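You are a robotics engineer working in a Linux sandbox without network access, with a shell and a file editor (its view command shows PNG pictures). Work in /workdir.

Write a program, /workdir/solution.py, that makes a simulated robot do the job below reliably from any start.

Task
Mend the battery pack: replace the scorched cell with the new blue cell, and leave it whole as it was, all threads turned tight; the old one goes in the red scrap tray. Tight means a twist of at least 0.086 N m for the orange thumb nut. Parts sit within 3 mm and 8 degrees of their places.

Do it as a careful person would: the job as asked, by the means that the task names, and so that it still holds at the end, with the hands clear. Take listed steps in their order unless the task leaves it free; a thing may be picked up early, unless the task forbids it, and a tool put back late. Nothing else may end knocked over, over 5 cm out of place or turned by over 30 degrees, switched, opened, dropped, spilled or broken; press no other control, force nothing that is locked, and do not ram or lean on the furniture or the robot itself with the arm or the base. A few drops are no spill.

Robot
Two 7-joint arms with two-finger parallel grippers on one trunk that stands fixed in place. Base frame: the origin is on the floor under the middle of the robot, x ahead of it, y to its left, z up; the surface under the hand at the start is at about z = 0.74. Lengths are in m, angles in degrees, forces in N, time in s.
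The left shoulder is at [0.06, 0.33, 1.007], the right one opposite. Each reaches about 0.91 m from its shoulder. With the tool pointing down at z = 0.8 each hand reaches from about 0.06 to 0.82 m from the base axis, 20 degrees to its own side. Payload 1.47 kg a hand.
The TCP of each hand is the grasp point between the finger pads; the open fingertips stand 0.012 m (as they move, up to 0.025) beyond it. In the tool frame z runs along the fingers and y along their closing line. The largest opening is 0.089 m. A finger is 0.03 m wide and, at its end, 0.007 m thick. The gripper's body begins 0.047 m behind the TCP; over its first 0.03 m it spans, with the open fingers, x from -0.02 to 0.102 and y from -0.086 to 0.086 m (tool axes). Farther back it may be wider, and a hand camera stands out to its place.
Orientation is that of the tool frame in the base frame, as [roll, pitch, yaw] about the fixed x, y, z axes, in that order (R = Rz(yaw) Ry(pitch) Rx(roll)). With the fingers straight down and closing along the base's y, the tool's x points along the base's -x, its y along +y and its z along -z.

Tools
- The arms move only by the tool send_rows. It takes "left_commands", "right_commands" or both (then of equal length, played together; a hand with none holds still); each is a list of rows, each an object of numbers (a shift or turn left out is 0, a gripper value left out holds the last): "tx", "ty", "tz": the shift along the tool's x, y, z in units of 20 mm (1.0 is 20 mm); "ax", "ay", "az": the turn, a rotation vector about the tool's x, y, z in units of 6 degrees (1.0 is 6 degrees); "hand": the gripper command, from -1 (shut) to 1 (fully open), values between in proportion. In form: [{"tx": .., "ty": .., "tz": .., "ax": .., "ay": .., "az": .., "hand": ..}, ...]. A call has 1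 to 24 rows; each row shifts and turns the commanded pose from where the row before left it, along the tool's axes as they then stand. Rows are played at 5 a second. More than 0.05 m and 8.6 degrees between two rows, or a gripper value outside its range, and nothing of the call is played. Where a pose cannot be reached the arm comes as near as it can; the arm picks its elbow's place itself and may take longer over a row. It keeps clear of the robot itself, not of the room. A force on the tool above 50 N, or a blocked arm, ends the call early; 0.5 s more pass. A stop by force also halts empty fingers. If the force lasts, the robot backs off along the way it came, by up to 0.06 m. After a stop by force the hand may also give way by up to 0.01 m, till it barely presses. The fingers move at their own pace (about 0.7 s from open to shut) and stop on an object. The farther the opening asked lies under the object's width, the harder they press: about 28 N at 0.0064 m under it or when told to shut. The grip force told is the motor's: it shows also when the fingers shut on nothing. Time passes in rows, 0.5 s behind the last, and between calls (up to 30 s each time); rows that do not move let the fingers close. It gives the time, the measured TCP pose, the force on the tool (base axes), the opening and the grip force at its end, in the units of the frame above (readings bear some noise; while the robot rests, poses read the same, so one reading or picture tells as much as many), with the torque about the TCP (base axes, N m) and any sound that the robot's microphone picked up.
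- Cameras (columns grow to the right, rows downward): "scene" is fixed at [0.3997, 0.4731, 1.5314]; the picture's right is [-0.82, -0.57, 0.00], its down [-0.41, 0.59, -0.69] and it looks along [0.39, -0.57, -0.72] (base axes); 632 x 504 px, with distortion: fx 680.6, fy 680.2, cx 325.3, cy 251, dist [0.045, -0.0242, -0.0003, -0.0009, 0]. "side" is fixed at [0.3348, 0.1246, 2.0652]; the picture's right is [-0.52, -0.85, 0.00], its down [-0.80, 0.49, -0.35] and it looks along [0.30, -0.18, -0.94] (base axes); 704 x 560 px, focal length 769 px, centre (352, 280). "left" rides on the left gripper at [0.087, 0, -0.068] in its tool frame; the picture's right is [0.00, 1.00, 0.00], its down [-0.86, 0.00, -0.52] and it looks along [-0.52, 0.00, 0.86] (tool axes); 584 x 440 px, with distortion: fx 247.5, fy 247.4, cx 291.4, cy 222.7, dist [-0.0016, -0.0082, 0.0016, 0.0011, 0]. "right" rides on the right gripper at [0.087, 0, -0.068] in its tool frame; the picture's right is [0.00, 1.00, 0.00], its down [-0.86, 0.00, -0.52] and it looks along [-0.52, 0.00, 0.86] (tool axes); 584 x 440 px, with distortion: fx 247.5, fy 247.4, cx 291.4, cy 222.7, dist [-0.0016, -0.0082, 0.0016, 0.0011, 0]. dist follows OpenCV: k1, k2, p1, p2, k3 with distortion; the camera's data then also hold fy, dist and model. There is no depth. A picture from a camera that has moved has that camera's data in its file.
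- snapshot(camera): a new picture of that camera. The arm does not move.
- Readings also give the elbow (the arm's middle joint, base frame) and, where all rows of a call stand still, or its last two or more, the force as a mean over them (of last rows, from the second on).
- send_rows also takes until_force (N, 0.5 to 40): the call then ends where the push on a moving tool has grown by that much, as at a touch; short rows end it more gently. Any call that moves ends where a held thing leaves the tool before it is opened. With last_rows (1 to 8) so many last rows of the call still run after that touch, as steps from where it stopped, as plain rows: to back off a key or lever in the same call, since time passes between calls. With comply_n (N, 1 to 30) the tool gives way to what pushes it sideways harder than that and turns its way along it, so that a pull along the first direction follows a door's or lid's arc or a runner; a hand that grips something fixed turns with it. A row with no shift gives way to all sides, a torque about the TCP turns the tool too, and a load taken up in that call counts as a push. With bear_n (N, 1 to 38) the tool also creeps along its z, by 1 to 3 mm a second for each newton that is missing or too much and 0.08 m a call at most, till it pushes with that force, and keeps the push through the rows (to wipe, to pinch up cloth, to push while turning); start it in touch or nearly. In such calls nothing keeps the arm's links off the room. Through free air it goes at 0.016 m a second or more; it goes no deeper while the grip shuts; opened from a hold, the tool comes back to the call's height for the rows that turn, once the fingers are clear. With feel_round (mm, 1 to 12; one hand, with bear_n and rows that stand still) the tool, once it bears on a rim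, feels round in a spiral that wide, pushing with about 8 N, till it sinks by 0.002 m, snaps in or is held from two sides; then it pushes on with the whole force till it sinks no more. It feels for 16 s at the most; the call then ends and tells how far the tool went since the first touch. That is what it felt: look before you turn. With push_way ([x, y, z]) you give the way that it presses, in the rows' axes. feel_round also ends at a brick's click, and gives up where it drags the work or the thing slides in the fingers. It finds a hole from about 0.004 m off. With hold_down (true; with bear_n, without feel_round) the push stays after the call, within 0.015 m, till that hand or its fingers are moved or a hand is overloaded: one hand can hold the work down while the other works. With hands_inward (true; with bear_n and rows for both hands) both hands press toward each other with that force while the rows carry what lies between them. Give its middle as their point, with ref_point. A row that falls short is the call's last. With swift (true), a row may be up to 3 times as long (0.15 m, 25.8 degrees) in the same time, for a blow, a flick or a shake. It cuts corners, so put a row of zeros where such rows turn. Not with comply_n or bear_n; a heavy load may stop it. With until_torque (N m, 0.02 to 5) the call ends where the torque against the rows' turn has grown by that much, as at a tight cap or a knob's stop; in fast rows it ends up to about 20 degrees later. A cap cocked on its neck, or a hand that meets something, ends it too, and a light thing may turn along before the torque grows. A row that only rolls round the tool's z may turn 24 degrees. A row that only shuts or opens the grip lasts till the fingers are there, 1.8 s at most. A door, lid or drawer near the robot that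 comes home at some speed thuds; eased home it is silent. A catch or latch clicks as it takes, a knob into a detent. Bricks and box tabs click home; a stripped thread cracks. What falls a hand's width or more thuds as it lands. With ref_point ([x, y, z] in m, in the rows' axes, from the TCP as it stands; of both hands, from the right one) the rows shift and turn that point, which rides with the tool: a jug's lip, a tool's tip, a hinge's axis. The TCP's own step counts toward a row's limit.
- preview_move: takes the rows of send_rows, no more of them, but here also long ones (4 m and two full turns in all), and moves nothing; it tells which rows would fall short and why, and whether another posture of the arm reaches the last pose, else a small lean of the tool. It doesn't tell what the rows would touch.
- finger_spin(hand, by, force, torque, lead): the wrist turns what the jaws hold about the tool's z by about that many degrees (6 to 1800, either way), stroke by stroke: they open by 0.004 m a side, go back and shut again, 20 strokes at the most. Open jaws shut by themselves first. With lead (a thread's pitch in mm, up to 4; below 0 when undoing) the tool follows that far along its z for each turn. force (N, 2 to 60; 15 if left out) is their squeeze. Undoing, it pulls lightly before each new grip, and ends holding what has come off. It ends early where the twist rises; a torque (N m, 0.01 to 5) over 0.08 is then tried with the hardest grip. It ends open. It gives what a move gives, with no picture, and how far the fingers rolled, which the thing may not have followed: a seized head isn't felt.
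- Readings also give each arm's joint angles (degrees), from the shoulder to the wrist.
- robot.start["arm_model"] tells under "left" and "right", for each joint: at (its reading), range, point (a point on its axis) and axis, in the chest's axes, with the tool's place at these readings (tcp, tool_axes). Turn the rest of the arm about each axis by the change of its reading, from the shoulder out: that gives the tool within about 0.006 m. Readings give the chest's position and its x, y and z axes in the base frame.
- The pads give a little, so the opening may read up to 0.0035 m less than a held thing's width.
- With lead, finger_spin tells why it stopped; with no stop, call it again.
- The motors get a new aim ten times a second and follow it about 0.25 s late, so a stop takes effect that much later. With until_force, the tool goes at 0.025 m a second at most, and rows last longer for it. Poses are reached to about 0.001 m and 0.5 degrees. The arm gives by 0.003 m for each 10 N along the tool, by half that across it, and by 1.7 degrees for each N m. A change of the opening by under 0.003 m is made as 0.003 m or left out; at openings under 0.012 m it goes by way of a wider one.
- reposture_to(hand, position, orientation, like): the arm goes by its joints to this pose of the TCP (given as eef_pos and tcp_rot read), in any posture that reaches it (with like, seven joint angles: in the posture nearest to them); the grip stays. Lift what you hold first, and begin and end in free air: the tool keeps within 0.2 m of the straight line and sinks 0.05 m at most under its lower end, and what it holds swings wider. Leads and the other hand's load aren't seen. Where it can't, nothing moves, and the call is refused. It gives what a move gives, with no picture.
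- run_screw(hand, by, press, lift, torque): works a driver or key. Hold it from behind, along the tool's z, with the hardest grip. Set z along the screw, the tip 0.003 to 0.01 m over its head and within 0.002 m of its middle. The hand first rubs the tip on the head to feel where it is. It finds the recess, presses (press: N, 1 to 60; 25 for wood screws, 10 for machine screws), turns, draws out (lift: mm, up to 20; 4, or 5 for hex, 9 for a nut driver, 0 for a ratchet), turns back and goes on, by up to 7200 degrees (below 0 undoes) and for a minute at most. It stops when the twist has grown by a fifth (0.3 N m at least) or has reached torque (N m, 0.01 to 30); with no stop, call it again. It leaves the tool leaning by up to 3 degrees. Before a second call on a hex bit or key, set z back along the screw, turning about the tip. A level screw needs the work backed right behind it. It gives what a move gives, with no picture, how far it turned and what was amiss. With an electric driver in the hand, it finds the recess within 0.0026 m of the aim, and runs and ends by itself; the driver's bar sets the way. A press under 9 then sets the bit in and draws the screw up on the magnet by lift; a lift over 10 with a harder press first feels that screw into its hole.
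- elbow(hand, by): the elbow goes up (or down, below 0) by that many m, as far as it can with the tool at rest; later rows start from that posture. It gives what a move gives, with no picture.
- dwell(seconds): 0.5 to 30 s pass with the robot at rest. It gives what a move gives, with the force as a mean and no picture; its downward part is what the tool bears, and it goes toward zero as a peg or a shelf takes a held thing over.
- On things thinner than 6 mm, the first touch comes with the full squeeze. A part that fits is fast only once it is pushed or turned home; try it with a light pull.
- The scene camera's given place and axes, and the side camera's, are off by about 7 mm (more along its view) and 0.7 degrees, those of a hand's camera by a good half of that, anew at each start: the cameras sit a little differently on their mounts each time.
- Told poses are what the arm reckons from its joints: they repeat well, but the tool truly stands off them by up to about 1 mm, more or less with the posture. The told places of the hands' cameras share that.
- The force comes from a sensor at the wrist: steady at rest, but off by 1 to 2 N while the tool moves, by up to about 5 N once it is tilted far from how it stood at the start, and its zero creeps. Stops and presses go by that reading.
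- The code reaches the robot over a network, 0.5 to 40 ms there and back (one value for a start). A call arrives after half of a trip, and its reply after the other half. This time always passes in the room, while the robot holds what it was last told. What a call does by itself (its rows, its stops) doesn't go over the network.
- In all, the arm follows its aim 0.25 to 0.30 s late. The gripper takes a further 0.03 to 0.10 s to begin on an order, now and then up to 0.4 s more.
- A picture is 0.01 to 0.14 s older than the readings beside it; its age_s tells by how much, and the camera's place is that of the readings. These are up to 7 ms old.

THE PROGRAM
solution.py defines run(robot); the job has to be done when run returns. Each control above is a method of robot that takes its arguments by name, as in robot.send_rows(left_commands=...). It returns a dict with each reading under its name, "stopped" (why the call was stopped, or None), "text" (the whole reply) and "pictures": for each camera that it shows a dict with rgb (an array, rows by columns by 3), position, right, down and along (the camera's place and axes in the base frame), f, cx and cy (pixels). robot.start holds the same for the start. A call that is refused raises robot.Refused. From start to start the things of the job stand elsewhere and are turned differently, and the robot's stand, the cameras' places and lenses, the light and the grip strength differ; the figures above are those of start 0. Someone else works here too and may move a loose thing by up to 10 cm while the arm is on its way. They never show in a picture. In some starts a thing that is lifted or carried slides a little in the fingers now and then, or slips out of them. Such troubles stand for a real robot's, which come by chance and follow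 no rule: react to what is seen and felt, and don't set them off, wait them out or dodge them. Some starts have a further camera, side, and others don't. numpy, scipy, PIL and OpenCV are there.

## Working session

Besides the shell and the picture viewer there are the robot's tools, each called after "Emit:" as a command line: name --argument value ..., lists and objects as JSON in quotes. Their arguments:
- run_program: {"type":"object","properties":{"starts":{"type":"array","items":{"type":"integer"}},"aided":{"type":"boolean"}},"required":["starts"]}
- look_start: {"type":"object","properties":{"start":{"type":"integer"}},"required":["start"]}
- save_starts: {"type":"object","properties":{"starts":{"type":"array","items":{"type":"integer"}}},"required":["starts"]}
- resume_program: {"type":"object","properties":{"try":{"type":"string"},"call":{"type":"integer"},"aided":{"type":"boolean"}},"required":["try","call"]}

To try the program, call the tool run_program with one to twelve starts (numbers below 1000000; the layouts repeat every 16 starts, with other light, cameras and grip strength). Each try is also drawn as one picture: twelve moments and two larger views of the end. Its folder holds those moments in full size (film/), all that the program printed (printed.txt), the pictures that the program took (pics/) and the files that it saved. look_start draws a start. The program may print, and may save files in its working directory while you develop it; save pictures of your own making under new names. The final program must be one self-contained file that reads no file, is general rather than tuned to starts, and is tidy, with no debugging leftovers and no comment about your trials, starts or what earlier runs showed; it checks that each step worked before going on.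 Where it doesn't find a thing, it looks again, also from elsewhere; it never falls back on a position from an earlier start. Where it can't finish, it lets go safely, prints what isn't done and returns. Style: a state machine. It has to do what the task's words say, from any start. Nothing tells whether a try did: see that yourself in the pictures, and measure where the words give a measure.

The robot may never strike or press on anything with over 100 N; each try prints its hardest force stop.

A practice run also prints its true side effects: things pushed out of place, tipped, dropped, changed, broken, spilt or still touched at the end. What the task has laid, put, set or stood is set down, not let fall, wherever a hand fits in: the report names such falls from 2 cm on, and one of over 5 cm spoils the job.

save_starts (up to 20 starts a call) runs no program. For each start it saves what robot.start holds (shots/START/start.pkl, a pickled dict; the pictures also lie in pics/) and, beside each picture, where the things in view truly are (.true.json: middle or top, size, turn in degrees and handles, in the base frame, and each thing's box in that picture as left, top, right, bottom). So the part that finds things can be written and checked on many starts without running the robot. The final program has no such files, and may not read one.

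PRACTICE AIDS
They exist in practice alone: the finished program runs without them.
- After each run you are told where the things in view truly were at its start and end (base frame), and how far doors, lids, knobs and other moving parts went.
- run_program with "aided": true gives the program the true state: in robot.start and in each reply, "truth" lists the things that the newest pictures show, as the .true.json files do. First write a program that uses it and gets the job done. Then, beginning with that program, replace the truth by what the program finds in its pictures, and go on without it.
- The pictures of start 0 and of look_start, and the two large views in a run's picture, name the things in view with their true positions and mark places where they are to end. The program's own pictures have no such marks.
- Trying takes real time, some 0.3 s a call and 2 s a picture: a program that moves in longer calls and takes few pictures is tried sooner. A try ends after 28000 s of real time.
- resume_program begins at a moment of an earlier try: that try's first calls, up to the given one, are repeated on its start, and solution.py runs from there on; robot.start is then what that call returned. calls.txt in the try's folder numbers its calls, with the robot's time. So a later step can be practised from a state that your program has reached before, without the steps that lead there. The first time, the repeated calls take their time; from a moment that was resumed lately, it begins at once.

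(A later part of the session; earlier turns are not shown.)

```bash
cd /workdir; cat src/a_geometry.py
```

```text
"""Mend a battery pack: swap its scorched cell for the new one and close the pack again.

A state machine undoes the two thumb nuts, parks nuts, cover and contact board on the table,
stands the scorched cell in the scrap tray, fits the new cell and builds the pack up again.
Every part is found with the hand cameras, by fitting its known outline to colour edges, and
is looked at again just before it is gripped and just before it is set in place. A part that
slips away or falls over is searched for, picked up as it lies and stood up again.

Lengths are in metres, angles in degrees; poses are 4 x 4 matrices in the base frame.
"""
from collections import Counter, namedtuple
from dataclasses import dataclass
from enum import Enum, auto
from itertools import product

import cv2
import numpy as np
from scipy.ndimage import uniform_filter
from scipy.spatial import ConvexHull
from scipy.spatial.transform import Rotation

# ------------------------------------------------------------------------------ dimensions

TABLE = 0.74
TRAY_FLOOR = 0.004          # both trays' floors, above the table
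CARRY_LEVEL = 0.874         # whatever travels stays above this height, clear of the nuts
SEARCH_HEIGHT = 1.0         # of the TCP, clear of a part however it has landed
WORK_AREA = ((0.24, 0.94), (-0.56, 0.56))
SIDE_LIMIT = 0.50           # the hands keep within this of the middle, clear of the walls

# The pack, from the middle of its foot; x runs along the row of cells.
PLATE_TOP = 0.016
SOCKET_TOP = 0.0295
STUD_X = 0.067
STUD_TOP = 0.111
SOCKETS_X = (-0.046, -0.023, 0.0, 0.023, 0.046)
THREAD_LENGTH = 0.005
THREAD_PITCH = 0.0008

MAX_OPENING = 0.0889
PAD_MIDDLE = 0.013          # beyond the TCP, of the part of the pads that grips
MAX_STRETCH = 0.636         # shoulder to wrist, with the elbow still a little bent
MIN_STRETCH = 0.26          # and with the forearm still clear of the upper arm

# -------------------------------------------------------------------------------- geometry

UP = np.array([0.0, 0.0, 1.0])
RANDOM = np.random.default_rng(0)

Box = namedtuple("Box", "pose low high colour", defaults=(None,))
Piece = namedtuple("Piece", "points colour coloured_up_to", defaults=(np.inf,))


def frame(position=(0.0, 0.0, 0.0), axes=np.eye(3)):
    pose = np.eye(4)
    pose[:3, :3], pose[:3, 3] = axes, position
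    return pose


def turn(axis, angle):
    return frame(axes=Rotation.from_euler(axis, angle, degrees=True).as_matrix())


def raised(pose, height):
    return frame((0.0, 0.0, height)) @ pose


def at_height(pose, height):
    return raised(pose, height - pose[2, 3])


def nudged(pose, twist, pivot=None):
    """The pose shifted and turned (radians) in a pivot's frame, or else about its own origin."""
    pivot = frame(pose[:3, 3]) if pivot is None else pivot
    change = frame(twist[:3], Rotation.from_rotvec(twist[3:]).as_matrix())
    return pivot @ change @ inverse(pivot) @ pose


def transform(pose, points):
    return np.asarray(points) @ pose[:3, :3].T + pose[:3, 3]


def inverse(pose):
    return np.linalg.inv(pose)


def apart(a, b):
    """Level distance between two poses."""
    return float(np.linalg.norm(a[:2, 3] - b[:2, 3]))


def angle_between(a, b):
    return float(np.degrees(Rotation.from_matrix(a[:3, :3].T @ b[:3, :3]).magnitude()))


def yaw_of(pose):
    return float(np.degrees(np.arctan2(pose[1, 0], pose[0, 0])))


def tilt_of(pose):
    return float(np.degrees(np.arccos(np.clip(pose[2, 2], -1.0, 1.0))))


def hand_pose(position, heading, pitch=0.0, roll=0.0):
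    """Fingers down, the camera's side towards `heading` and lifted by `pitch`."""
    return frame(position) @ turn("z", heading) @ turn("x", 180.0 + roll) @ turn("y", pitch)


def prism(length, width, bottom, top, corner=0.0):
    """Corner points of an upright prism with rounded corners."""
    angles = np.radians(np.arange(3.75, 360.0, 7.5) if corner else [45.0, 135.0, 225.0, 315.0])
    cos, sin = np.cos(angles), np.sin(angles)
    ring = np.c_[np.sign(cos) * (length / 2 - corner) + corner * cos,
                 np.sign(sin) * (width / 2 - corner) + corner * sin]
    return np.vstack([np.c_[ring, np.full(len(ring), z)] for z in sorted({bottom, top})])


def rod(diameter, bottom, top):
    return prism(diameter, diameter, bottom, top, diameter / 2)


def lattice(xs, ys, zs):
    return np.stack(np.meshgrid(xs, ys, zs, indexing="ij"), axis=-1).reshape(-1, 3)


def block(length, width, bottom, top, x=0.0, colour=None):
    return Box(np.eye(4), np.array([x - length / 2, -width / 2, bottom]),
               np.array([x + length / 2, width / 2, top]), colour)


def placed(pose, boxes):
    return [box._replace(pose=pose @ box.pose) for box in boxes]


def corners(boxes, margin=0.0):
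    return np.vstack([transform(box.pose, lattice(*zip(box.low - margin, box.high + margin)))
                      for box in boxes])


def box_points(box, spacing=(0.006, 0.006, 0.012)):
    """Points spread through a box."""
    return transform(box.pose, lattice(*(np.linspace(low, high, int((high - low) / step) + 2)
                                         for low, high, step in zip(box.low, box.high, spacing))))


def box_distance(box, points):
    local = transform(inverse(box.pose), points)
    return np.linalg.norm(np.maximum(np.maximum(box.low - local, local - box.high), 0.0), axis=1)


def fingertip(opening):
    """How far the fingertips stand beyond the TCP; they swing on links."""
    return float(np.sqrt(0.055 ** 2 - (opening / 2 - 0.009) ** 2) - 0.030)


def hand_boxes(opening, front=0.11):
    """The fingers, their links and the palm, in the tool frame; the camera is at the front."""
    inner, tip = opening / 2, fingertip(opening)
    half = [((-0.015, inner, -0.05), (0.015, inner + 0.007, tip)),
            ((-0.015, inner, -0.05), (0.015, inner + 0.015, tip - 0.013)),
            ((-0.021, inner, -0.07), (0.021, inner + 0.032, tip - 0.038)),
            ((-0.021, 0.010, -0.07), (0.021, 0.086, -0.036))]
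    palm = [((-0.022, -0.09, -0.077), (front, 0.09, -0.047)), ((-0.045, -0.09, -0.25), (front, 0.09, -0.077))]
    return [Box(turn("z", side), np.array(low), np.array(high))
            for side, boxes in ((0.0, half + palm), (180.0, half)) for low, high in boxes]


def clearance(tool, opening, obstacles):
    """The least distance from the hand to a set of points."""
    near = obstacles[np.linalg.norm(obstacles - tool[:3, 3], axis=1) < 0.25]
    return min(box_distance(box, near).min(initial=0.1) for box in placed(tool, hand_boxes(opening)))


# ---------------------------------------------------------------------------------- things

class Place(Enum):
    PACK = auto()       # on its seat in the pack
    TABLE = auto()      # upright on the table or in the parts tray
    SCRAP = auto()
    HAND = auto()
    ASKEW = auto()      # found, but toppled, perched on something or hemmed in
    LOST = auto()


@dataclass(eq=False)
class Thing:
    """A thing's shape, from the middle of its foot, and what is known of where it is."""

    name: str
    length: float
    width: float
    height: float
    pieces: list                # convex pieces whose outlines show while it stands
    body: np.ndarray = None     # corners of the part that the fingers grip, if not of its box
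    rest: np.ndarray = None     # and of what stands out from that
    marks: np.ndarray = None    # light spots on its skin that tell its top from its foot
    grip_height: float = None   # of the TCP above the foot
    opening: float = None       # of the fingers on the way to it
    play: tuple = (0.0, 0.0)    # how far it may shift along and pitch (radians) in the fingers
    clarity: tuple = (0.7, 0.4)  # the support and the visible share at which a fit counts as a sighting
    seat: np.ndarray = None     # its pose in the holder's frame
    place: Place = Place.TABLE
    pose: np.ndarray = None
    fallen: bool = False        # it came to its place by a fall, and has yet to be set down

    def __post_init__(self):
        self.colour = self.pieces[0].colour
        self.round = self.length == self.width
        self.boxes = [block(self.length, self.width, 0.0, self.height, colour=self.colour)]
        self.body = corners(self.boxes) if self.body is None else self.body
        self.points = self.body if self.rest is None else np.vstack([self.body, self.rest])
        self.middle = self.body.mean(axis=0)

    @property
    def fitted(self):
        return self.place is Place.PACK and not self.fallen


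def upper_side(thing, pose):
    """The direction, in a thing's own frame, of the side that it turns up most."""
    up = pose[2, :3]
    if thing.round and abs(up[2]) < 0.7:
        return np.r_[up[:2], 0.0] / np.linalg.norm(up[:2])
    axis = 2 if thing.round else np.abs(up).argmax()
    return np.eye(3)[axis] * np.sign(up[axis])


def levelled(thing, pose):
    """The pose turned about the thing's middle until its upper side is level."""
    lean = Rotation.align_vectors([UP], [pose[:3, :3] @ upper_side(thing, pose)])[0]
    return nudged(pose, np.r_[0.0, 0.0, 0.0, lean.as_rotvec()], frame(transform(pose, thing.middle)))


def outlines(thing, pose):
    """The pieces whose outlines show, however a thing lies."""
    if tilt_of(pose) < 25.0:
        return thing.pieces
    if thing.round:
        return [Piece(thing.body, thing.colour)]
    upper = (thing.body - thing.middle) @ upper_side(thing, pose) > 0.0
    return [Piece(thing.body[upper], thing.colour), Piece(thing.body, None)]


def make_holder():
    holder = Thing("cell holder", 0.172, 0.072, PLATE_TOP,
                   [Piece(prism(0.172, 0.072, 0.013, PLATE_TOP, 0.0145), "orange")], clarity=(0.7, 0.25))
    holder.boxes += [block(0.021, 0.021, PLATE_TOP, 0.081, x, "blue") for x in SOCKETS_X]
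    holder.boxes += [block(0.005, 0.005, PLATE_TOP, STUD_TOP, x) for x in (-STUD_X, STUD_X)]
    holder.boxes += [block(0.116, 0.024, PLATE_TOP, SOCKET_TOP, colour="brown")]
    return holder


def make_nut(x):
    head, collar = rod(0.0179, 0.0083, 0.0194), rod(0.0085, 0.0003, 0.0003)
    return Thing("thumb nut", 0.0179, 0.0179, 0.020, [Piece(np.vstack([head, collar]), "orange")],
                 body=head, rest=collar, grip_height=0.030, opening=0.034,
                 seat=frame((x, 0.0, 0.096)), place=Place.PACK)


def make_cover():
    lettering = lattice(np.linspace(-0.036, 0.036, 37), (-0.0195, 0.0195), np.linspace(0.048, 0.057, 6))
    return Thing("cover", 0.156, 0.039, 0.080,
                 [Piece(prism(0.156, 0.039, 0.080, 0.080), "dark"), Piece(prism(0.156, 0.039, 0.0, 0.080), None)],
                 marks=lettering, grip_height=0.074, opening=0.062, play=(0.002, 0.08),
                 seat=frame((0.0, 0.0, PLATE_TOP)), place=Place.PACK)


def make_board():
    return Thing("contact board", 0.148, 0.026, 0.010, [Piece(prism(0.148, 0.026, 0.009, 0.010), "green")],
                 marks=lattice(SOCKETS_X, (-0.002, 0.002), [0.010]), grip_height=0.027, opening=0.046,
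                 play=(0.002, 0.08), seat=frame((0.0, 0.0, 0.081)), place=Place.PACK)


CELL_CAP = rod(0.0115, 0.064, 0.064)


def make_cell(name, pieces):
    white_ring = np.vstack([rod(0.0184, z, z) for z in np.linspace(0.052, 0.059, 5)])
    return Thing(name, 0.0184, 0.0184, 0.065, pieces, body=rod(0.0184, 0.0, 0.064), marks=white_ring,
                 grip_height=0.064, opening=0.040, play=(0.0, 0.03), clarity=(0.55, 0.4))


def make_new_cell():
    return make_cell("new cell", [Piece(rod(0.0182, 0.0005, 0.0635), "blue", 0.046),
                                  Piece(rod(0.0146, 0.064, 0.064), "grey")])


def make_old_cell():
    return make_cell("scorched cell", [Piece(rod(0.0182, 0.0005, 0.0635), "brown")])


def make_scrap_tray():
    shell = np.vstack([prism(0.112, 0.082, 0.001, 0.001, 0.010), prism(0.119, 0.089, 0.02, 0.0235, 0.011)])
    tray = Thing("scrap tray", 0.120, 0.090, 0.024, [Piece(shell, "red")], clarity=(0.6, 0.4))
    tray.boxes = [Box(turn("z", side), np.array(low), np.array([0.060, 0.045, 0.024]), "red")
                  for side in (0.0, 180.0) for low in ((0.057, -0.045, 0.0), (-0.060, 0.042, 0.0))]
    return tray
```

```bash
cd /workdir; cat src/b_vision.py
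```

```text
# ---------------------------------------------------------------------------------- vision

MAT_COLOUR = np.array([120.0, 155.0, 185.0], np.float32)    # pictures are balanced to this
MAP_STEP = 0.002
EDGE_NOISE = 0.6                                            # pixels

# The mix of red, green and blue that falls across an outline; any change counts for the rest.
EDGE_SIGNAL = {"orange": (1.0, 0.0, -1.0), "red": (1.0, -0.8, 0.0), "green": (-0.6, 1.0, -0.45),
               "blue": (-1.4, 0.0, 1.0), "grey": (1.0, 0.0, 0.0)}

# How far a fit may move a pose: shifts along, then turns (radians) about, x, y and z.
ON_TABLE = np.array([0.05, 0.05, 1e-4, 1e-4, 1e-4, 0.3])
ANYHOW = np.array([0.005, 0.005, 0.005, 0.1, 0.1, 0.1])
MOUNT_SLACK = np.array([0.006, 0.006, 0.006, 0.01, 0.01, 0.01])
POSTURE_SLACK = np.array([0.0004, 0.0004, 0.0004, 0.0006, 0.0006, 0.0006])


def colour_masks(image):
    red, green, blue = (image[..., i] + 2.0 for i in range(3))
    bright, cool = np.maximum(np.maximum(red, green), blue), np.log(blue / red)
    warm = (green > 0.46 * red) & (green < 1.06 * red)
    masks = {
        "orange": warm & (((red - blue > 70) & (cool < -0.3)) | ((red > 35) & (cool < -0.9))),
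        "red": (red > 45) & (green <= 0.46 * red) & (blue < 0.55 * red),
        "green": (green > 1.3 * red) & (green > 1.15 * blue) & (green > 25),
        "blue": (cool > 0.66) & (green > 1.4 * red) & (blue > 0.95 * green) & (blue > 35),
        "mat": (cool >= 0.26) & (cool <= 0.66) & (blue > green) & (bright > 78),
        "grey": np.abs(cool) < 0.3,
        "white": image.min(axis=2) > 155,
    }
    plain = ~(masks["orange"] | masks["red"] | masks["green"] | masks["blue"] | masks["mat"])
    masks["brown"] = plain & (cool < -0.1) & (bright < 150)
    masks["dark"] = plain & (cool >= -0.3) & (bright < 165)
    masks["warm"] = (cool < -0.12) & ~masks["red"]
    masks["bluish"] = cv2.dilate(masks["blue"].astype(np.uint8), np.ones((3, 3))) > 0
    return masks


def filled(mask):
    """The convex hulls of a mask's patches, which takes in labels, pads and end caps."""
    closed = cv2.morphologyEx(mask.astype(np.uint8), cv2.MORPH_CLOSE, np.ones((5, 5), np.uint8))
    for contour in cv2.findContours(closed, cv2.RETR_EXTERNAL, cv2.CHAIN_APPROX_SIMPLE)[0]:
        cv2.fillConvexPoly(closed, cv2.convexHull(contour), 1)
    return closed > 0


def sample(image, pixels):
    """Interpolated values at a two-dimensional array of pixels."""
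    return cv2.remap(image.astype(np.float32, copy=False), pixels.astype(np.float32), None,
                     cv2.INTER_LINEAR)


class View:
    """A hand camera's picture, undistorted and balanced, with the pose it was taken from."""

    def __init__(self, picture, tool, opening, mount):
        self.tool, self.mount = tool, mount
        self.focal = np.array([picture["f"], picture.get("fy", picture["f"])])
        self.centre = np.array([picture["cx"], picture["cy"]])
        matrix = np.vstack([np.c_[np.diag(self.focal), self.centre], [0.0, 0.0, 1.0]])
        rgb = cv2.undistort(np.ascontiguousarray(picture["rgb"]), matrix,
                            np.array(picture.get("dist", np.zeros(5)), float))
        image = cv2.GaussianBlur(rgb.astype(np.float32), (0, 0), 0.7)
        self.image = image * (MAT_COLOUR / self.mat_colour(image))
        self.patches = colour_masks(self.image)
        self.masks = {colour: filled(mask) if colour in ("red", "green", "blue") else mask
                      for colour, mask in self.patches.items()}
        self.hand = placed(tool, hand_boxes(opening, front=0.04))

    @staticmethod
    def mat_colour(image):
        pixels = image[::4, ::4].reshape(-1, 3)
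        red, green, blue = pixels.T
        bluish = (blue > 1.12 * red) & (green > 1.05 * red) & (blue > 60)
        return np.median(pixels[bluish], axis=0) if bluish.sum() > 200 else MAT_COLOUR

    @property
    def camera(self):
        return self.tool @ self.mount

    def project(self, points, camera=None):
        local = transform(inverse(self.camera if camera is None else camera), points)
        return local[:, :2] / np.maximum(local[:, 2:], 0.005) * self.focal + self.centre

    def sees(self, points, blockers=(), margin=0.0015):
        """Which points lie in the picture with neither the hand nor a blocker before them."""
        pixels = self.project(points)
        seen = np.all((pixels > 8) & (pixels < np.array(self.image.shape[1::-1]) - 9), axis=1)
        for box in [*self.hand, *blockers]:
            into = inverse(box.pose)
            eye = transform(into, self.camera[:3, 3])
            ray = transform(into, points[seen]) - eye + 1e-12
            a, b = (box.low - margin - eye) / ray, (box.high + margin - eye) / ray
            enter, leave = np.minimum(a, b).max(axis=1), np.maximum(a, b).min(axis=1)
            seen[seen] = (enter > leave) | (enter > 1.0) | (leave < 0.0)
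        return seen

    def values(self, image, points):
        return sample(image, self.project(points)[None])[0]


def outline(view, camera, points, step=2.0):
    """Points along the silhouette of a convex body, with their outward normals in the picture."""
    pixels = view.project(points, camera).clip(-2000.0, 2500.0)
    first = cv2.convexHull(pixels.astype(np.float32), returnPoints=False)[:, 0]
    second = np.roll(first, -1)
    sides = pixels[second] - pixels[first]
    lengths = np.linalg.norm(sides, axis=1) + 1e-9
    ends = np.r_[0.0, np.cumsum(lengths)]
    along = np.arange(0.0, ends[-1], step)
    side = np.searchsorted(ends, along, "right") - 1
    share = ((along - ends[side]) / lengths[side])[:, None]
    normals = np.c_[sides[side, 1], -sides[side, 0]] / lengths[side, None]
    return points[first[side]] * (1 - share) + points[second[side]] * share, normals


def edge_offsets(view, pixels, normals, colour, reach):
    """How far along each normal the colour ends, in pixels; NaN where it has no such edge."""
    steps = np.arange(-reach - 4.0, reach + 4.1, 0.5)
    lines = pixels[:, None] + steps[None, :, None] * normals[:, None]
    profile = sample(view.image, lines)
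    change = profile[:, 6:-8] - profile[:, 8:-6]
    slope = change @ EDGE_SIGNAL[colour] if colour in EDGE_SIGNAL else np.linalg.norm(change, axis=2)
    before, peak, after, steps = slope[:, :-2], slope[:, 1:-1], slope[:, 2:], steps[8:-8]
    edge = (peak > 5.0) & (peak >= before) & (peak >= after)
    if colour is not None:
        coloured = sample(view.masks[colour], lines) > 0.5
        edge &= coloured[:, :-16] | coloured[:, 3:-13]
        if colour not in ("grey", "dark", "green"):     # top faces, whose flanks look alike
            edge &= ~coloured[:, 13:-3]
    offsets = steps + 0.25 * (before - after) / np.minimum(before - 2 * peak + after, -1e-6)
    best = np.argmax(edge * peak * np.exp(-0.5 * (steps / reach) ** 2), axis=1)
    return np.where(edge, offsets, np.nan)[np.arange(len(pixels)), best]


def measure(view, camera, pieces, pose, blockers, reach):
    """Visible outline points, their offsets from the picture's edges, how a shift of each point
    changes its offset, and the share of the outline that is visible."""
    found, total = [], 0
    for piece in pieces:
        points, normals = outline(view, camera, transform(pose, piece.points))
        coloured = transform(inverse(pose), points)[:, 2] < piece.coloured_up_to
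        seen = coloured & view.sees(points, blockers)
        total += coloured.sum()
        if seen.any():
            points, normals = points[seen], normals[seen]
            offsets = edge_offsets(view, view.project(points, camera), normals, piece.colour, reach)
            local, scaled = transform(inverse(camera), points), normals * view.focal
            slope = np.c_[scaled, -(scaled * local[:, :2]).sum(axis=1) / local[:, 2]] / local[:, 2:]
            found.append((points, offsets, slope @ camera[:3, :3].T))
    if not found:
        return np.zeros((0, 3)), np.zeros(0), np.zeros((0, 3)), 0.0
    points, offsets, slopes = (np.concatenate(column) for column in zip(*found))
    return points, offsets, slopes, len(points) / total


class Fit(namedtuple("Fit", "pose mount support visible")):
    """A fitted pose; `support` is the share of visible outline that lies on an edge in most
    views, and `visible` the share of the outline that the best view shows."""

    def holds(self, support=0.6, visible=0.2):
        return self.support >= support and self.visible >= visible


def fit(views, pieces, pose, slack, blockers=lambda pose, view: (), reach=8.0, pivot=None,
        calibrate=False):
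    """Fit a pose, and with `calibrate` the camera's mount too, to the edges in the views."""
    spread = np.r_[slack, MOUNT_SLACK if calibrate else np.full(6, 1e-7),
                   np.tile(POSTURE_SLACK, len(views))]
    prior = np.diag((EDGE_NOISE / spread) ** 2)
    state = np.zeros(len(spread))
    pivot = frame(pose[:3, 3]) if pivot is None else pivot

    def lever(points, slopes, about, along):
        return np.c_[slopes @ along, np.cross(points - about[:3, 3], slopes) @ along]

    for span in [*np.round(np.geomspace(reach, 2.0, 5)), 2.0]:
        trial = nudged(pose, state[:6], pivot)
        jacobians, gaps, support, visible = [], [], [], []
        for i, view in enumerate(views):
            own = slice(12 + 6 * i, 18 + 6 * i)
            tool = nudged(view.tool, state[own])
            camera = tool @ nudged(view.mount, state[6:12])
            points, offsets, slopes, share = measure(view, camera, pieces, trial,
                                                     blockers(trial, view), span)
            if share > 0.08:
                support.append(np.mean(np.abs(offsets) < 0.9))
            visible.append(share)
            good = np.isfinite(offsets)
            points, slopes = points[good], slopes[good]
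            jacobian = np.zeros((len(points), len(state)))
            jacobian[:, :6] = lever(points, slopes, pivot @ frame(state[:3]), pivot[:3, :3])
            jacobian[:, 6:12] = -lever(points, slopes, camera, tool[:3, :3])
            jacobian[:, own] = -lever(points, slopes, tool, np.eye(3))
            jacobians.append(jacobian)
            gaps.append(offsets[good])
        jacobian, gap, step = np.vstack(jacobians), np.concatenate(gaps), np.zeros(len(state))
        for width in np.geomspace(span, max(0.35, span / 6), 6):
            weighted = jacobian.T / (1 + ((gap - jacobian @ step) / width) ** 2)
            step = np.linalg.solve(weighted @ jacobian + prior, weighted @ gap - prior @ state)
        state += step
    return Fit(nudged(pose, state[:6], pivot), nudged(views[0].mount, state[6:12]),
               sorted(support)[len(support) // 3] if support else 0.0, max(visible))


def map_grid(area):
    xs, ys = (np.arange(low, high, MAP_STEP) for low, high in area)
    return np.stack(np.meshgrid(xs, ys, indexing="ij"), axis=-1)


def evidence(view, scores, grid, height, blockers):
    """A picture of scores laid onto a level plane; 0 where the plane can't be seen."""
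    points = np.c_[grid.reshape(-1, 2), np.full(grid[..., 0].size, height)]
    pixels = view.project(points).reshape(grid.shape).clip(-10.0, 2000.0)
    return sample(scores, pixels) * view.sees(points, blockers).reshape(grid.shape[:2])


def footprint_kernel(length, width, yaw, is_round, rim=0.006):
    """Weights that reward a footprint full of evidence and a rim free of it."""
    half = int((np.hypot(length, width) / 2 + 2 * rim) / MAP_STEP)
    offsets = np.moveaxis(np.mgrid[-half:half + 1, -half:half + 1], 0, -1) * MAP_STEP
    local = offsets @ turn("z", yaw)[:2, :2]
    if is_round:
        outside = np.linalg.norm(local, axis=-1) - width / 2
    else:
        outside = (np.abs(local) - (length / 2, width / 2)).max(axis=-1)
    body, around = outside < 0.0, (outside > MAP_STEP) & (outside < MAP_STEP + rim)
    return (body / body.sum() - 0.7 * around / around.sum()).astype(np.float32)


def guesses(view, thing, area, blockers, count=10):
    """The likeliest poses of an upright thing on the table, from its colour seen from above."""
    body = thing.pieces[0]
    mask = view.masks[body.colour]
    scores = np.where(mask, 1.0, -1.0)
    if len(thing.boxes) > 1:        # the holder's plate may lie behind its own load
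        scores[~mask & ~view.masks["mat"]] = 0.0
    grid = map_grid(area)
    bottom, top = body.points[:, 2].min(), min(body.points[:, 2].max(), body.coloured_up_to)
    plan = np.minimum(*(evidence(view, scores, grid, TABLE + bottom + share * (top - bottom), blockers)
                        for share in (0.15, 0.85)))
    yaws = [0.0] if thing.round else np.arange(-180.0, 0.0, 5.0)
    match = np.stack([cv2.filter2D(plan, -1, footprint_kernel(thing.length, thing.width, yaw, thing.round))
                      for yaw in yaws])
    best, poses = match.max(axis=0), []
    while len(poses) < count and best.max() > 0.4:
        i, j = np.unravel_index(best.argmax(), best.shape)
        poses.append(frame((*grid[i, j], TABLE)) @ turn("z", yaws[match[:, i, j].argmax()]))
        best[np.linalg.norm(grid - grid[i, j], axis=-1) < max(0.02, 0.6 * thing.length)] = 0.0
    return poses


class Silhouettes:
    """Finds a thing in any attitude, by matching its silhouette to its colour in several views."""

    def __init__(self, views, thing, known):
        self.views, self.thing, self.known = views, thing, known
        self.charts = [self.chart(view) for view in views]
        hull = ConvexHull(thing.points)
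        facets, normals = thing.points[hull.simplices], hull.equations[:, :3]
        areas = np.linalg.norm(np.cross(facets[:, 1] - facets[:, 0], facets[:, 2] - facets[:, 0]), axis=1)
        if thing.colour == "blue":      # its ends are bare metal
            areas *= np.abs(normals[:, 2]) < 0.9
        chosen = np.searchsorted(np.cumsum(areas), (np.arange(500) + 0.5) / 500 * areas.sum())
        self.skin = np.einsum("nk,nkd->nd", RANDOM.dirichlet((1, 1, 1), 500), facets[chosen]) - thing.middle
        self.normals = normals[chosen]

    def chart(self, view):
        """1 where the colour shows, -1 where not, 0 where a known thing may hide or mimic it."""
        colour = self.thing.colour
        mask = view.patches[{"orange": "warm", "blue": "bluish"}.get(colour, colour)]

        def zone(box, margin):
            pixels = view.project(corners([box], margin)).clip(-2000, 2500).round().astype(np.int32)
            return cv2.fillConvexPoly(np.zeros(mask.shape, np.uint8), cv2.convexHull(pixels), 1) > 0

        rays = (np.argwhere(np.ones(mask.shape))[:, ::-1] - view.centre) / view.focal
        open_view = view.sees(transform(view.camera, 0.2 * np.c_[rays, np.ones(len(rays))]))
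        open_view, covered, mimicked = open_view.reshape(mask.shape), *np.zeros((2, *mask.shape), bool)
        for box in sorted(self.known, key=lambda box: corners([box])[:, 2].max()):
            covered |= zone(box, 0.002)
            if box.colour == colour or (box.colour, colour) == ("brown", "orange"):
                mimicked |= zone(box, 0.0025)
            else:
                mimicked &= ~zone(box, -0.002)
        speckless = cv2.morphologyEx((mask & open_view & ~mimicked).astype(np.uint8), cv2.MORPH_OPEN, np.ones((3, 3)))
        chart = np.where(filled(speckless), 1.0, np.where(covered | ~open_view, 0.0, -1.0))
        return cv2.GaussianBlur(chart.astype(np.float32), (0, 0), 0.8)

    def overlap(self, middles, axes):
        """For many poses at once, the charts' sum over the silhouettes, and their size."""
        score, size = 0.0, 0.0
        for view, chart in zip(self.views, self.charts):
            into = inverse(view.camera)
            turned = (into[:3, :3] @ axes).transpose(0, 2, 1)
            local = self.skin @ turned + transform(into, middles)[:, None]
            weights = -(self.normals @ turned * local).sum(axis=2).clip(None, 0.0) / np.linalg.norm(local, axis=2) ** 3
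            pixels = local[..., :2] / np.maximum(local[..., 2:], 0.005) * view.focal + view.centre
            score = score + (sample(chart, pixels.clip(-10.0, 2000.0)) * weights).sum(axis=1)
            size = size + weights.sum(axis=1)
        return score, size

    def agreement(self, pose, scale=1.0):
        """From -1, where the views rule a pose out, to 1."""
        score, size = self.overlap(transform(pose, [self.thing.middle]), scale * pose[None, :3, :3])
        return float(score[0] / size[0])

    def seeds(self, near, radius, count):
        """Points where the views agree on a patch of the colour, nearer ones preferred."""
        ticks = [np.arange(max(low, middle - radius), min(high, middle + radius), 0.004)
                 for middle, (low, high) in zip(near, ((0.18, 0.94), WORK_AREA[1]))]
        ticks.append(TABLE + np.arange(0.005, 0.16, 0.008))
        points, shape = lattice(*ticks), [len(tick) for tick in ticks]
        votes = sum(sample(chart, view.project(points).reshape(shape[0], -1, 2).clip(-10.0, 2000.0))
                    for view, chart in zip(self.views, self.charts)).reshape(shape)
        inner, outer = (uniform_filter(votes, (size, size, 1))
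                        for size in np.round(np.array([0.5, 3.0]) * self.thing.width / 0.004))
        merit = (inner - 0.5 * outer).ravel() - 3.0 * np.linalg.norm(points[:, :2] - near[:2], axis=1)
        merit[inner.ravel() < 0.8] = -np.inf
        reach = max(self.thing.length, self.thing.height) / 2 + 0.008
        afloat = np.isfinite(merit) & (points[:, 2] > TABLE + reach)
        afloat[afloat] = np.min([box_distance(box, points[afloat]) for box in self.known], axis=0) > reach
        merit[afloat] = -np.inf
        for _ in range(count):
            if np.isfinite(merit.max()):
                seed = points[merit.argmax()]
                merit[np.linalg.norm(points[:, :2] - seed[:2], axis=1) < 0.5 * self.thing.length + 0.02] = -np.inf
                yield seed

    def best_pose(self, seed):
        """Evolve a crowd of random poses round a point towards the one that overlaps best."""
        extent = max(self.thing.length, self.thing.height)
        square = Rotation.create_group("O")[RANDOM.integers(24, size=2000)]
        axes = (Rotation.from_rotvec(RANDOM.uniform(-np.pi, np.pi, (2000, 1)) * UP) * square).as_matrix()
        middles = seed + RANDOM.normal(0.0, 0.25 * extent, (2000, 3))
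        middles[:, 2] = np.maximum(middles[:, 2], TABLE + 0.005)
        best = np.argsort(-self.overlap(middles, axes)[0])[:30]
        for spread in np.geomspace(0.3, 0.02, 30):
            scale = spread * np.tile(np.arange(16) / 15, len(best))[:, None]
            middles = np.repeat(middles[best], 16, axis=0) + RANDOM.normal(0.0, 0.4 * extent * scale, (len(scale), 3))
            axes = (Rotation.from_rotvec(RANDOM.normal(0.0, scale, (len(scale), 3))).as_matrix()
                    @ np.repeat(axes[best], 16, axis=0))
            scores = self.overlap(middles, axes)[0].reshape(-1, 16)
            best = scores.argmax(axis=1) + 16 * np.arange(len(scores))
            best = best[np.argsort(-scores.max(axis=1))[:max(4, len(best) - 1)]]
        return frame(middles[best[0]], axes[best[0]]) @ frame(-self.thing.middle)

    def brightness(self, pose, points, normals):
        """The red values of the points on the thing's skin that face the cameras."""
        values, points, normals = [np.zeros(0)], transform(pose, points), normals @ pose[:3, :3].T
        for view in self.views:
            rays = view.camera[:3, 3] - points
            seen = (rays * normals).sum(axis=1) > 0.3 * np.linalg.norm(rays, axis=1)
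            seen &= view.sees(points, self.known, margin=-0.002)
            if seen.any():
                values.append(view.values(view.image[..., 0], points[seen]))
        return np.concatenate(values)

    def marks_show(self, pose):
        """Positive if the marks are light where a pose has them, negative if not, 0 if hidden."""
        thing = self.thing
        faces = ConvexHull(thing.body).equations

        def lit(points):
            return self.brightness(pose, points, faces[(points @ faces[:, :3].T + faces[:, 3]).argmax(axis=1), :3])

        marks, body = lit(thing.marks), lit(self.skin + thing.middle)
        return float(np.mean(marks) / np.median(body) - 1.3) if len(marks) and len(body) else 0.0
```

```bash
cd /workdir; cat src/c_arm.py
```

```text
# ------------------------------------------------------------------------------------ arms

class Setback(Exception):
    """A step didn't work; the state machine may try it again."""


class Arm:
    """One arm with its gripper and camera.

    Headings are counted so that the wrist stays within its range: times `sign`, they run from
    the camera facing the robot, round the inner side, to the camera facing the robot again.
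    """

    HEADINGS = (-162.0, 138.0)
    MAX_BEARING = 53.0      # from the shoulder inwards; beyond it the elbow meets the trunk

    def __init__(self, robot, side):
        self.robot, self.side = robot, side
        self.sign = 1.0 if side == "left" else -1.0
        self.reading = robot.start
        self.shoulder = np.add(robot.start["chest position"], robot.start["arm_model"][side]["point"][0])
        self.aim = self.pose
        picture = robot.start["pictures"][side]
        axes = Rotation.from_matrix(np.column_stack([picture[k] for k in ("right", "down", "along")]))
        self.mount = inverse(self.pose) @ frame(picture["position"], axes.as_matrix())
        self.calibrated = False
        self.held = None
        self.grasp = None       # the held thing's pose in the tool frame
        self.top = UP           # the side of it, in its own frame, that is up when it's set down
        self.span = 0.0         # the fingers' opening on it
        self.balks = []         # poses that it has failed to get to
        self.cramped = False    # and whether it still stands as it did then

    def read(self, name):
        return self.reading[f"{self.side}_{name}"]

    @property
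    def pose(self):
        return frame(self.read("eef_pos"),
                     Rotation.from_euler("xyz", self.read("tcp_rot"), degrees=True).as_matrix())

    @property
    def opening(self):
        return self.read("gripper_width")

    def carry_height(self, pose):
        """The TCP height at which the hand, turned as at `pose`, passes over everything."""
        points = corners(hand_boxes(0.018))
        if self.held is not None:
            points = np.vstack([points, transform(self.grasp, self.held.points)])
        return CARRY_LEVEL - (points @ pose[2, :3]).min()

    def heading(self, pose):
        angle = self.sign * np.degrees(np.arctan2(pose[0, 1], -pose[1, 1]))
        return self.sign * ((angle + 195.0) % 360.0 - 195.0)

    def stretch(self, pose):
        """The distance from shoulder to wrist that a pose needs at the least."""
        offset = pose[:3, 3] - 0.247 * pose[:3, 2] - self.shoulder
        axial = offset @ pose[:3, 2]
        return float(np.hypot(axial, np.linalg.norm(offset - axial * pose[:3, 2]) - 0.076))

    def reaches(self, pose, stretch=MAX_STRETCH):
        (low, high), (ahead, aside) = self.HEADINGS, pose[:2, 3] - self.shoulder[:2]
        return (low <= self.sign * self.heading(pose) <= high and MIN_STRETCH <= self.stretch(pose) <= stretch
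                and np.degrees(np.arctan2(-self.sign * aside, ahead)) <= self.MAX_BEARING)

    def balks_near(self, pose):
        return sum(apart(pose, balk) < 0.05 for balk in self.balks)

    def drawn_in(self, pose):
        """The pose, brought towards the shoulder until it is within reach."""
        inward = np.r_[(self.shoulder - pose[:3, 3])[:2], 0.0]
        step = frame(0.002 * inward / np.linalg.norm(inward))
        for _ in range(300):
            if self.stretch(pose) <= MAX_STRETCH + 0.004:
                break
            pose = step @ pose
        return pose

    def look(self):
        picture = self.robot.snapshot(camera=self.side)["pictures"][self.side]
        return View(picture, self.pose, self.opening, self.mount)

    def play(self, rows, **options):
        """Send rows; returns why they were stopped, or None."""
        for first in range(0, len(rows), 24):
            self.reading = self.robot.send_rows(
                **{f"{self.side}_commands": rows[first:first + 24]}, **options)
            if self.reading["stopped"]:
                break
        self.aim = self.pose
        if self.held is not None and self.opening < self.span - 0.006:
            lost, self.held = self.held, None
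            lost.place, lost.pose, lost.fallen = Place.LOST, self.pose @ self.grasp, True
            raise Setback(f"the {lost.name} slipped out of the fingers")
        return self.reading["stopped"]

    def rows_to(self, goal, step):
        first, last = self.heading(self.aim), self.heading(goal)
        lean = Rotation.from_matrix([(turn("z", -first) @ self.aim)[:3, :3], (turn("z", -last) @ goal)[:3, :3]])
        change = (lean[0].inv() * lean[1]).as_rotvec()
        shift = goal[:3, 3] - self.aim[:3, 3]
        count = int(max(np.linalg.norm(shift) / step,
                        (abs(last - first) + np.degrees(np.linalg.norm(change))) / 8.0)) + 1
        rows, before = [], self.aim
        for share in np.arange(1, count + 1) / count:
            after = (frame(self.aim[:3, 3] + share * shift) @ turn("z", first + share * (last - first))
                     @ frame(axes=(lean[0] * Rotation.from_rotvec(share * change)).as_matrix()))
            delta = inverse(before) @ after
            values = np.r_[delta[:3, 3] / 0.02, Rotation.from_matrix(delta[:3, :3]).as_rotvec(degrees=True) / 6]
            rows.append(dict(zip(("tx", "ty", "tz", "ax", "ay", "az"), values.tolist())))
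            before = after
        return rows

    def move(self, goal, step=0.035):
        """Go straight to a pose through free air."""
        stopped = self.play(self.rows_to(goal, step) + [{"tx": 0.0}])
        error = np.linalg.norm(self.pose[:3, 3] - goal[:3, 3])
        if stopped or error > 0.008 or angle_between(self.pose, goal) > 3.0:
            self.balks.append(goal)
            self.cramped = True
            raise Setback(f"the {self.side} hand didn't get where it was sent")
        if error < 0.0012:
            self.aim = frame(goal[:3, 3] + 0.4 * (self.pose[:3, 3] - goal[:3, 3]), self.pose[:3, :3])

    def feel(self, goal, force, step=0.004):
        """Go straight towards a pose until something resists; returns whether it did."""
        return bool(self.play(self.rows_to(goal, step) + [{"tx": 0.0}], until_force=force))

    def rise_to(self, height):
        if self.pose[2, 3] < height - 0.002:
            self.move(self.drawn_in(at_height(self.pose, height)), step=0.025)

    def travel(self, goal):
        """Go up to the carrying height, across, and down to a pose."""
        if self.cramped:
            self.stand_by()
        height = max(self.carry_height(self.pose), self.carry_height(goal))
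        self.rise_to(height)
        if abs(self.read("joint angles")[4]) > 20.0 and apart(self.pose, goal) > 0.05:
            self.lift_elbow()
        if goal[2, 3] < height - 0.002:
            self.move(self.drawn_in(at_height(goal, height)))
        self.move(goal, step=0.025)

    def lift_elbow(self):
        """The elbow drifts outwards as the wrist turns, which takes the shoulder to its limit."""
        self.reading = self.robot.elbow(hand=self.side, by=0.3)
        self.aim = self.pose

    def roll(self, angle, feed=0.0):
        """Turn about the tool's axis, clockwise from above, and sink by `feed` on the way."""
        count = int(np.ceil(abs(angle) / 23.9))
        self.play([{"az": angle / count / 6, "tz": feed / count / 0.02}] * count)

    def twist_after(self, angle):
        """Turn a little and read the twist at rest, where the sensor is steady."""
        self.play([{"az": angle / 6}, {"az": 0.0}, {"az": 0.0}])
        return self.read("moment")[2]

    def fingers(self, opening):
        aim = self.aim
        self.play([{"hand": float(np.clip(2 * opening / MAX_OPENING - 1, -1.0, 1.0))}])
        if np.linalg.norm(aim[:3, 3] - self.pose[:3, 3]) < 0.001:
            self.aim = aim

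    def stand_by(self):
        """Wait beside the work. Going there by the joints keeps the elbow in, clear of the walls."""
        position, heading = (0.33, 0.33 * self.sign, 1.06), -150.0
        self.cramped = False
        if apart(self.pose, frame(position)) > 0.02:
            self.rise_to(0.98)
            self.reading = self.robot.reposture_to(
                hand=self.side, position=list(position), orientation=[180.0, 0.0, heading * self.sign],
                like=[0.0, -35.0, 0.0, 135.0, 0.0, 80.0, heading])
            self.aim = self.pose
```

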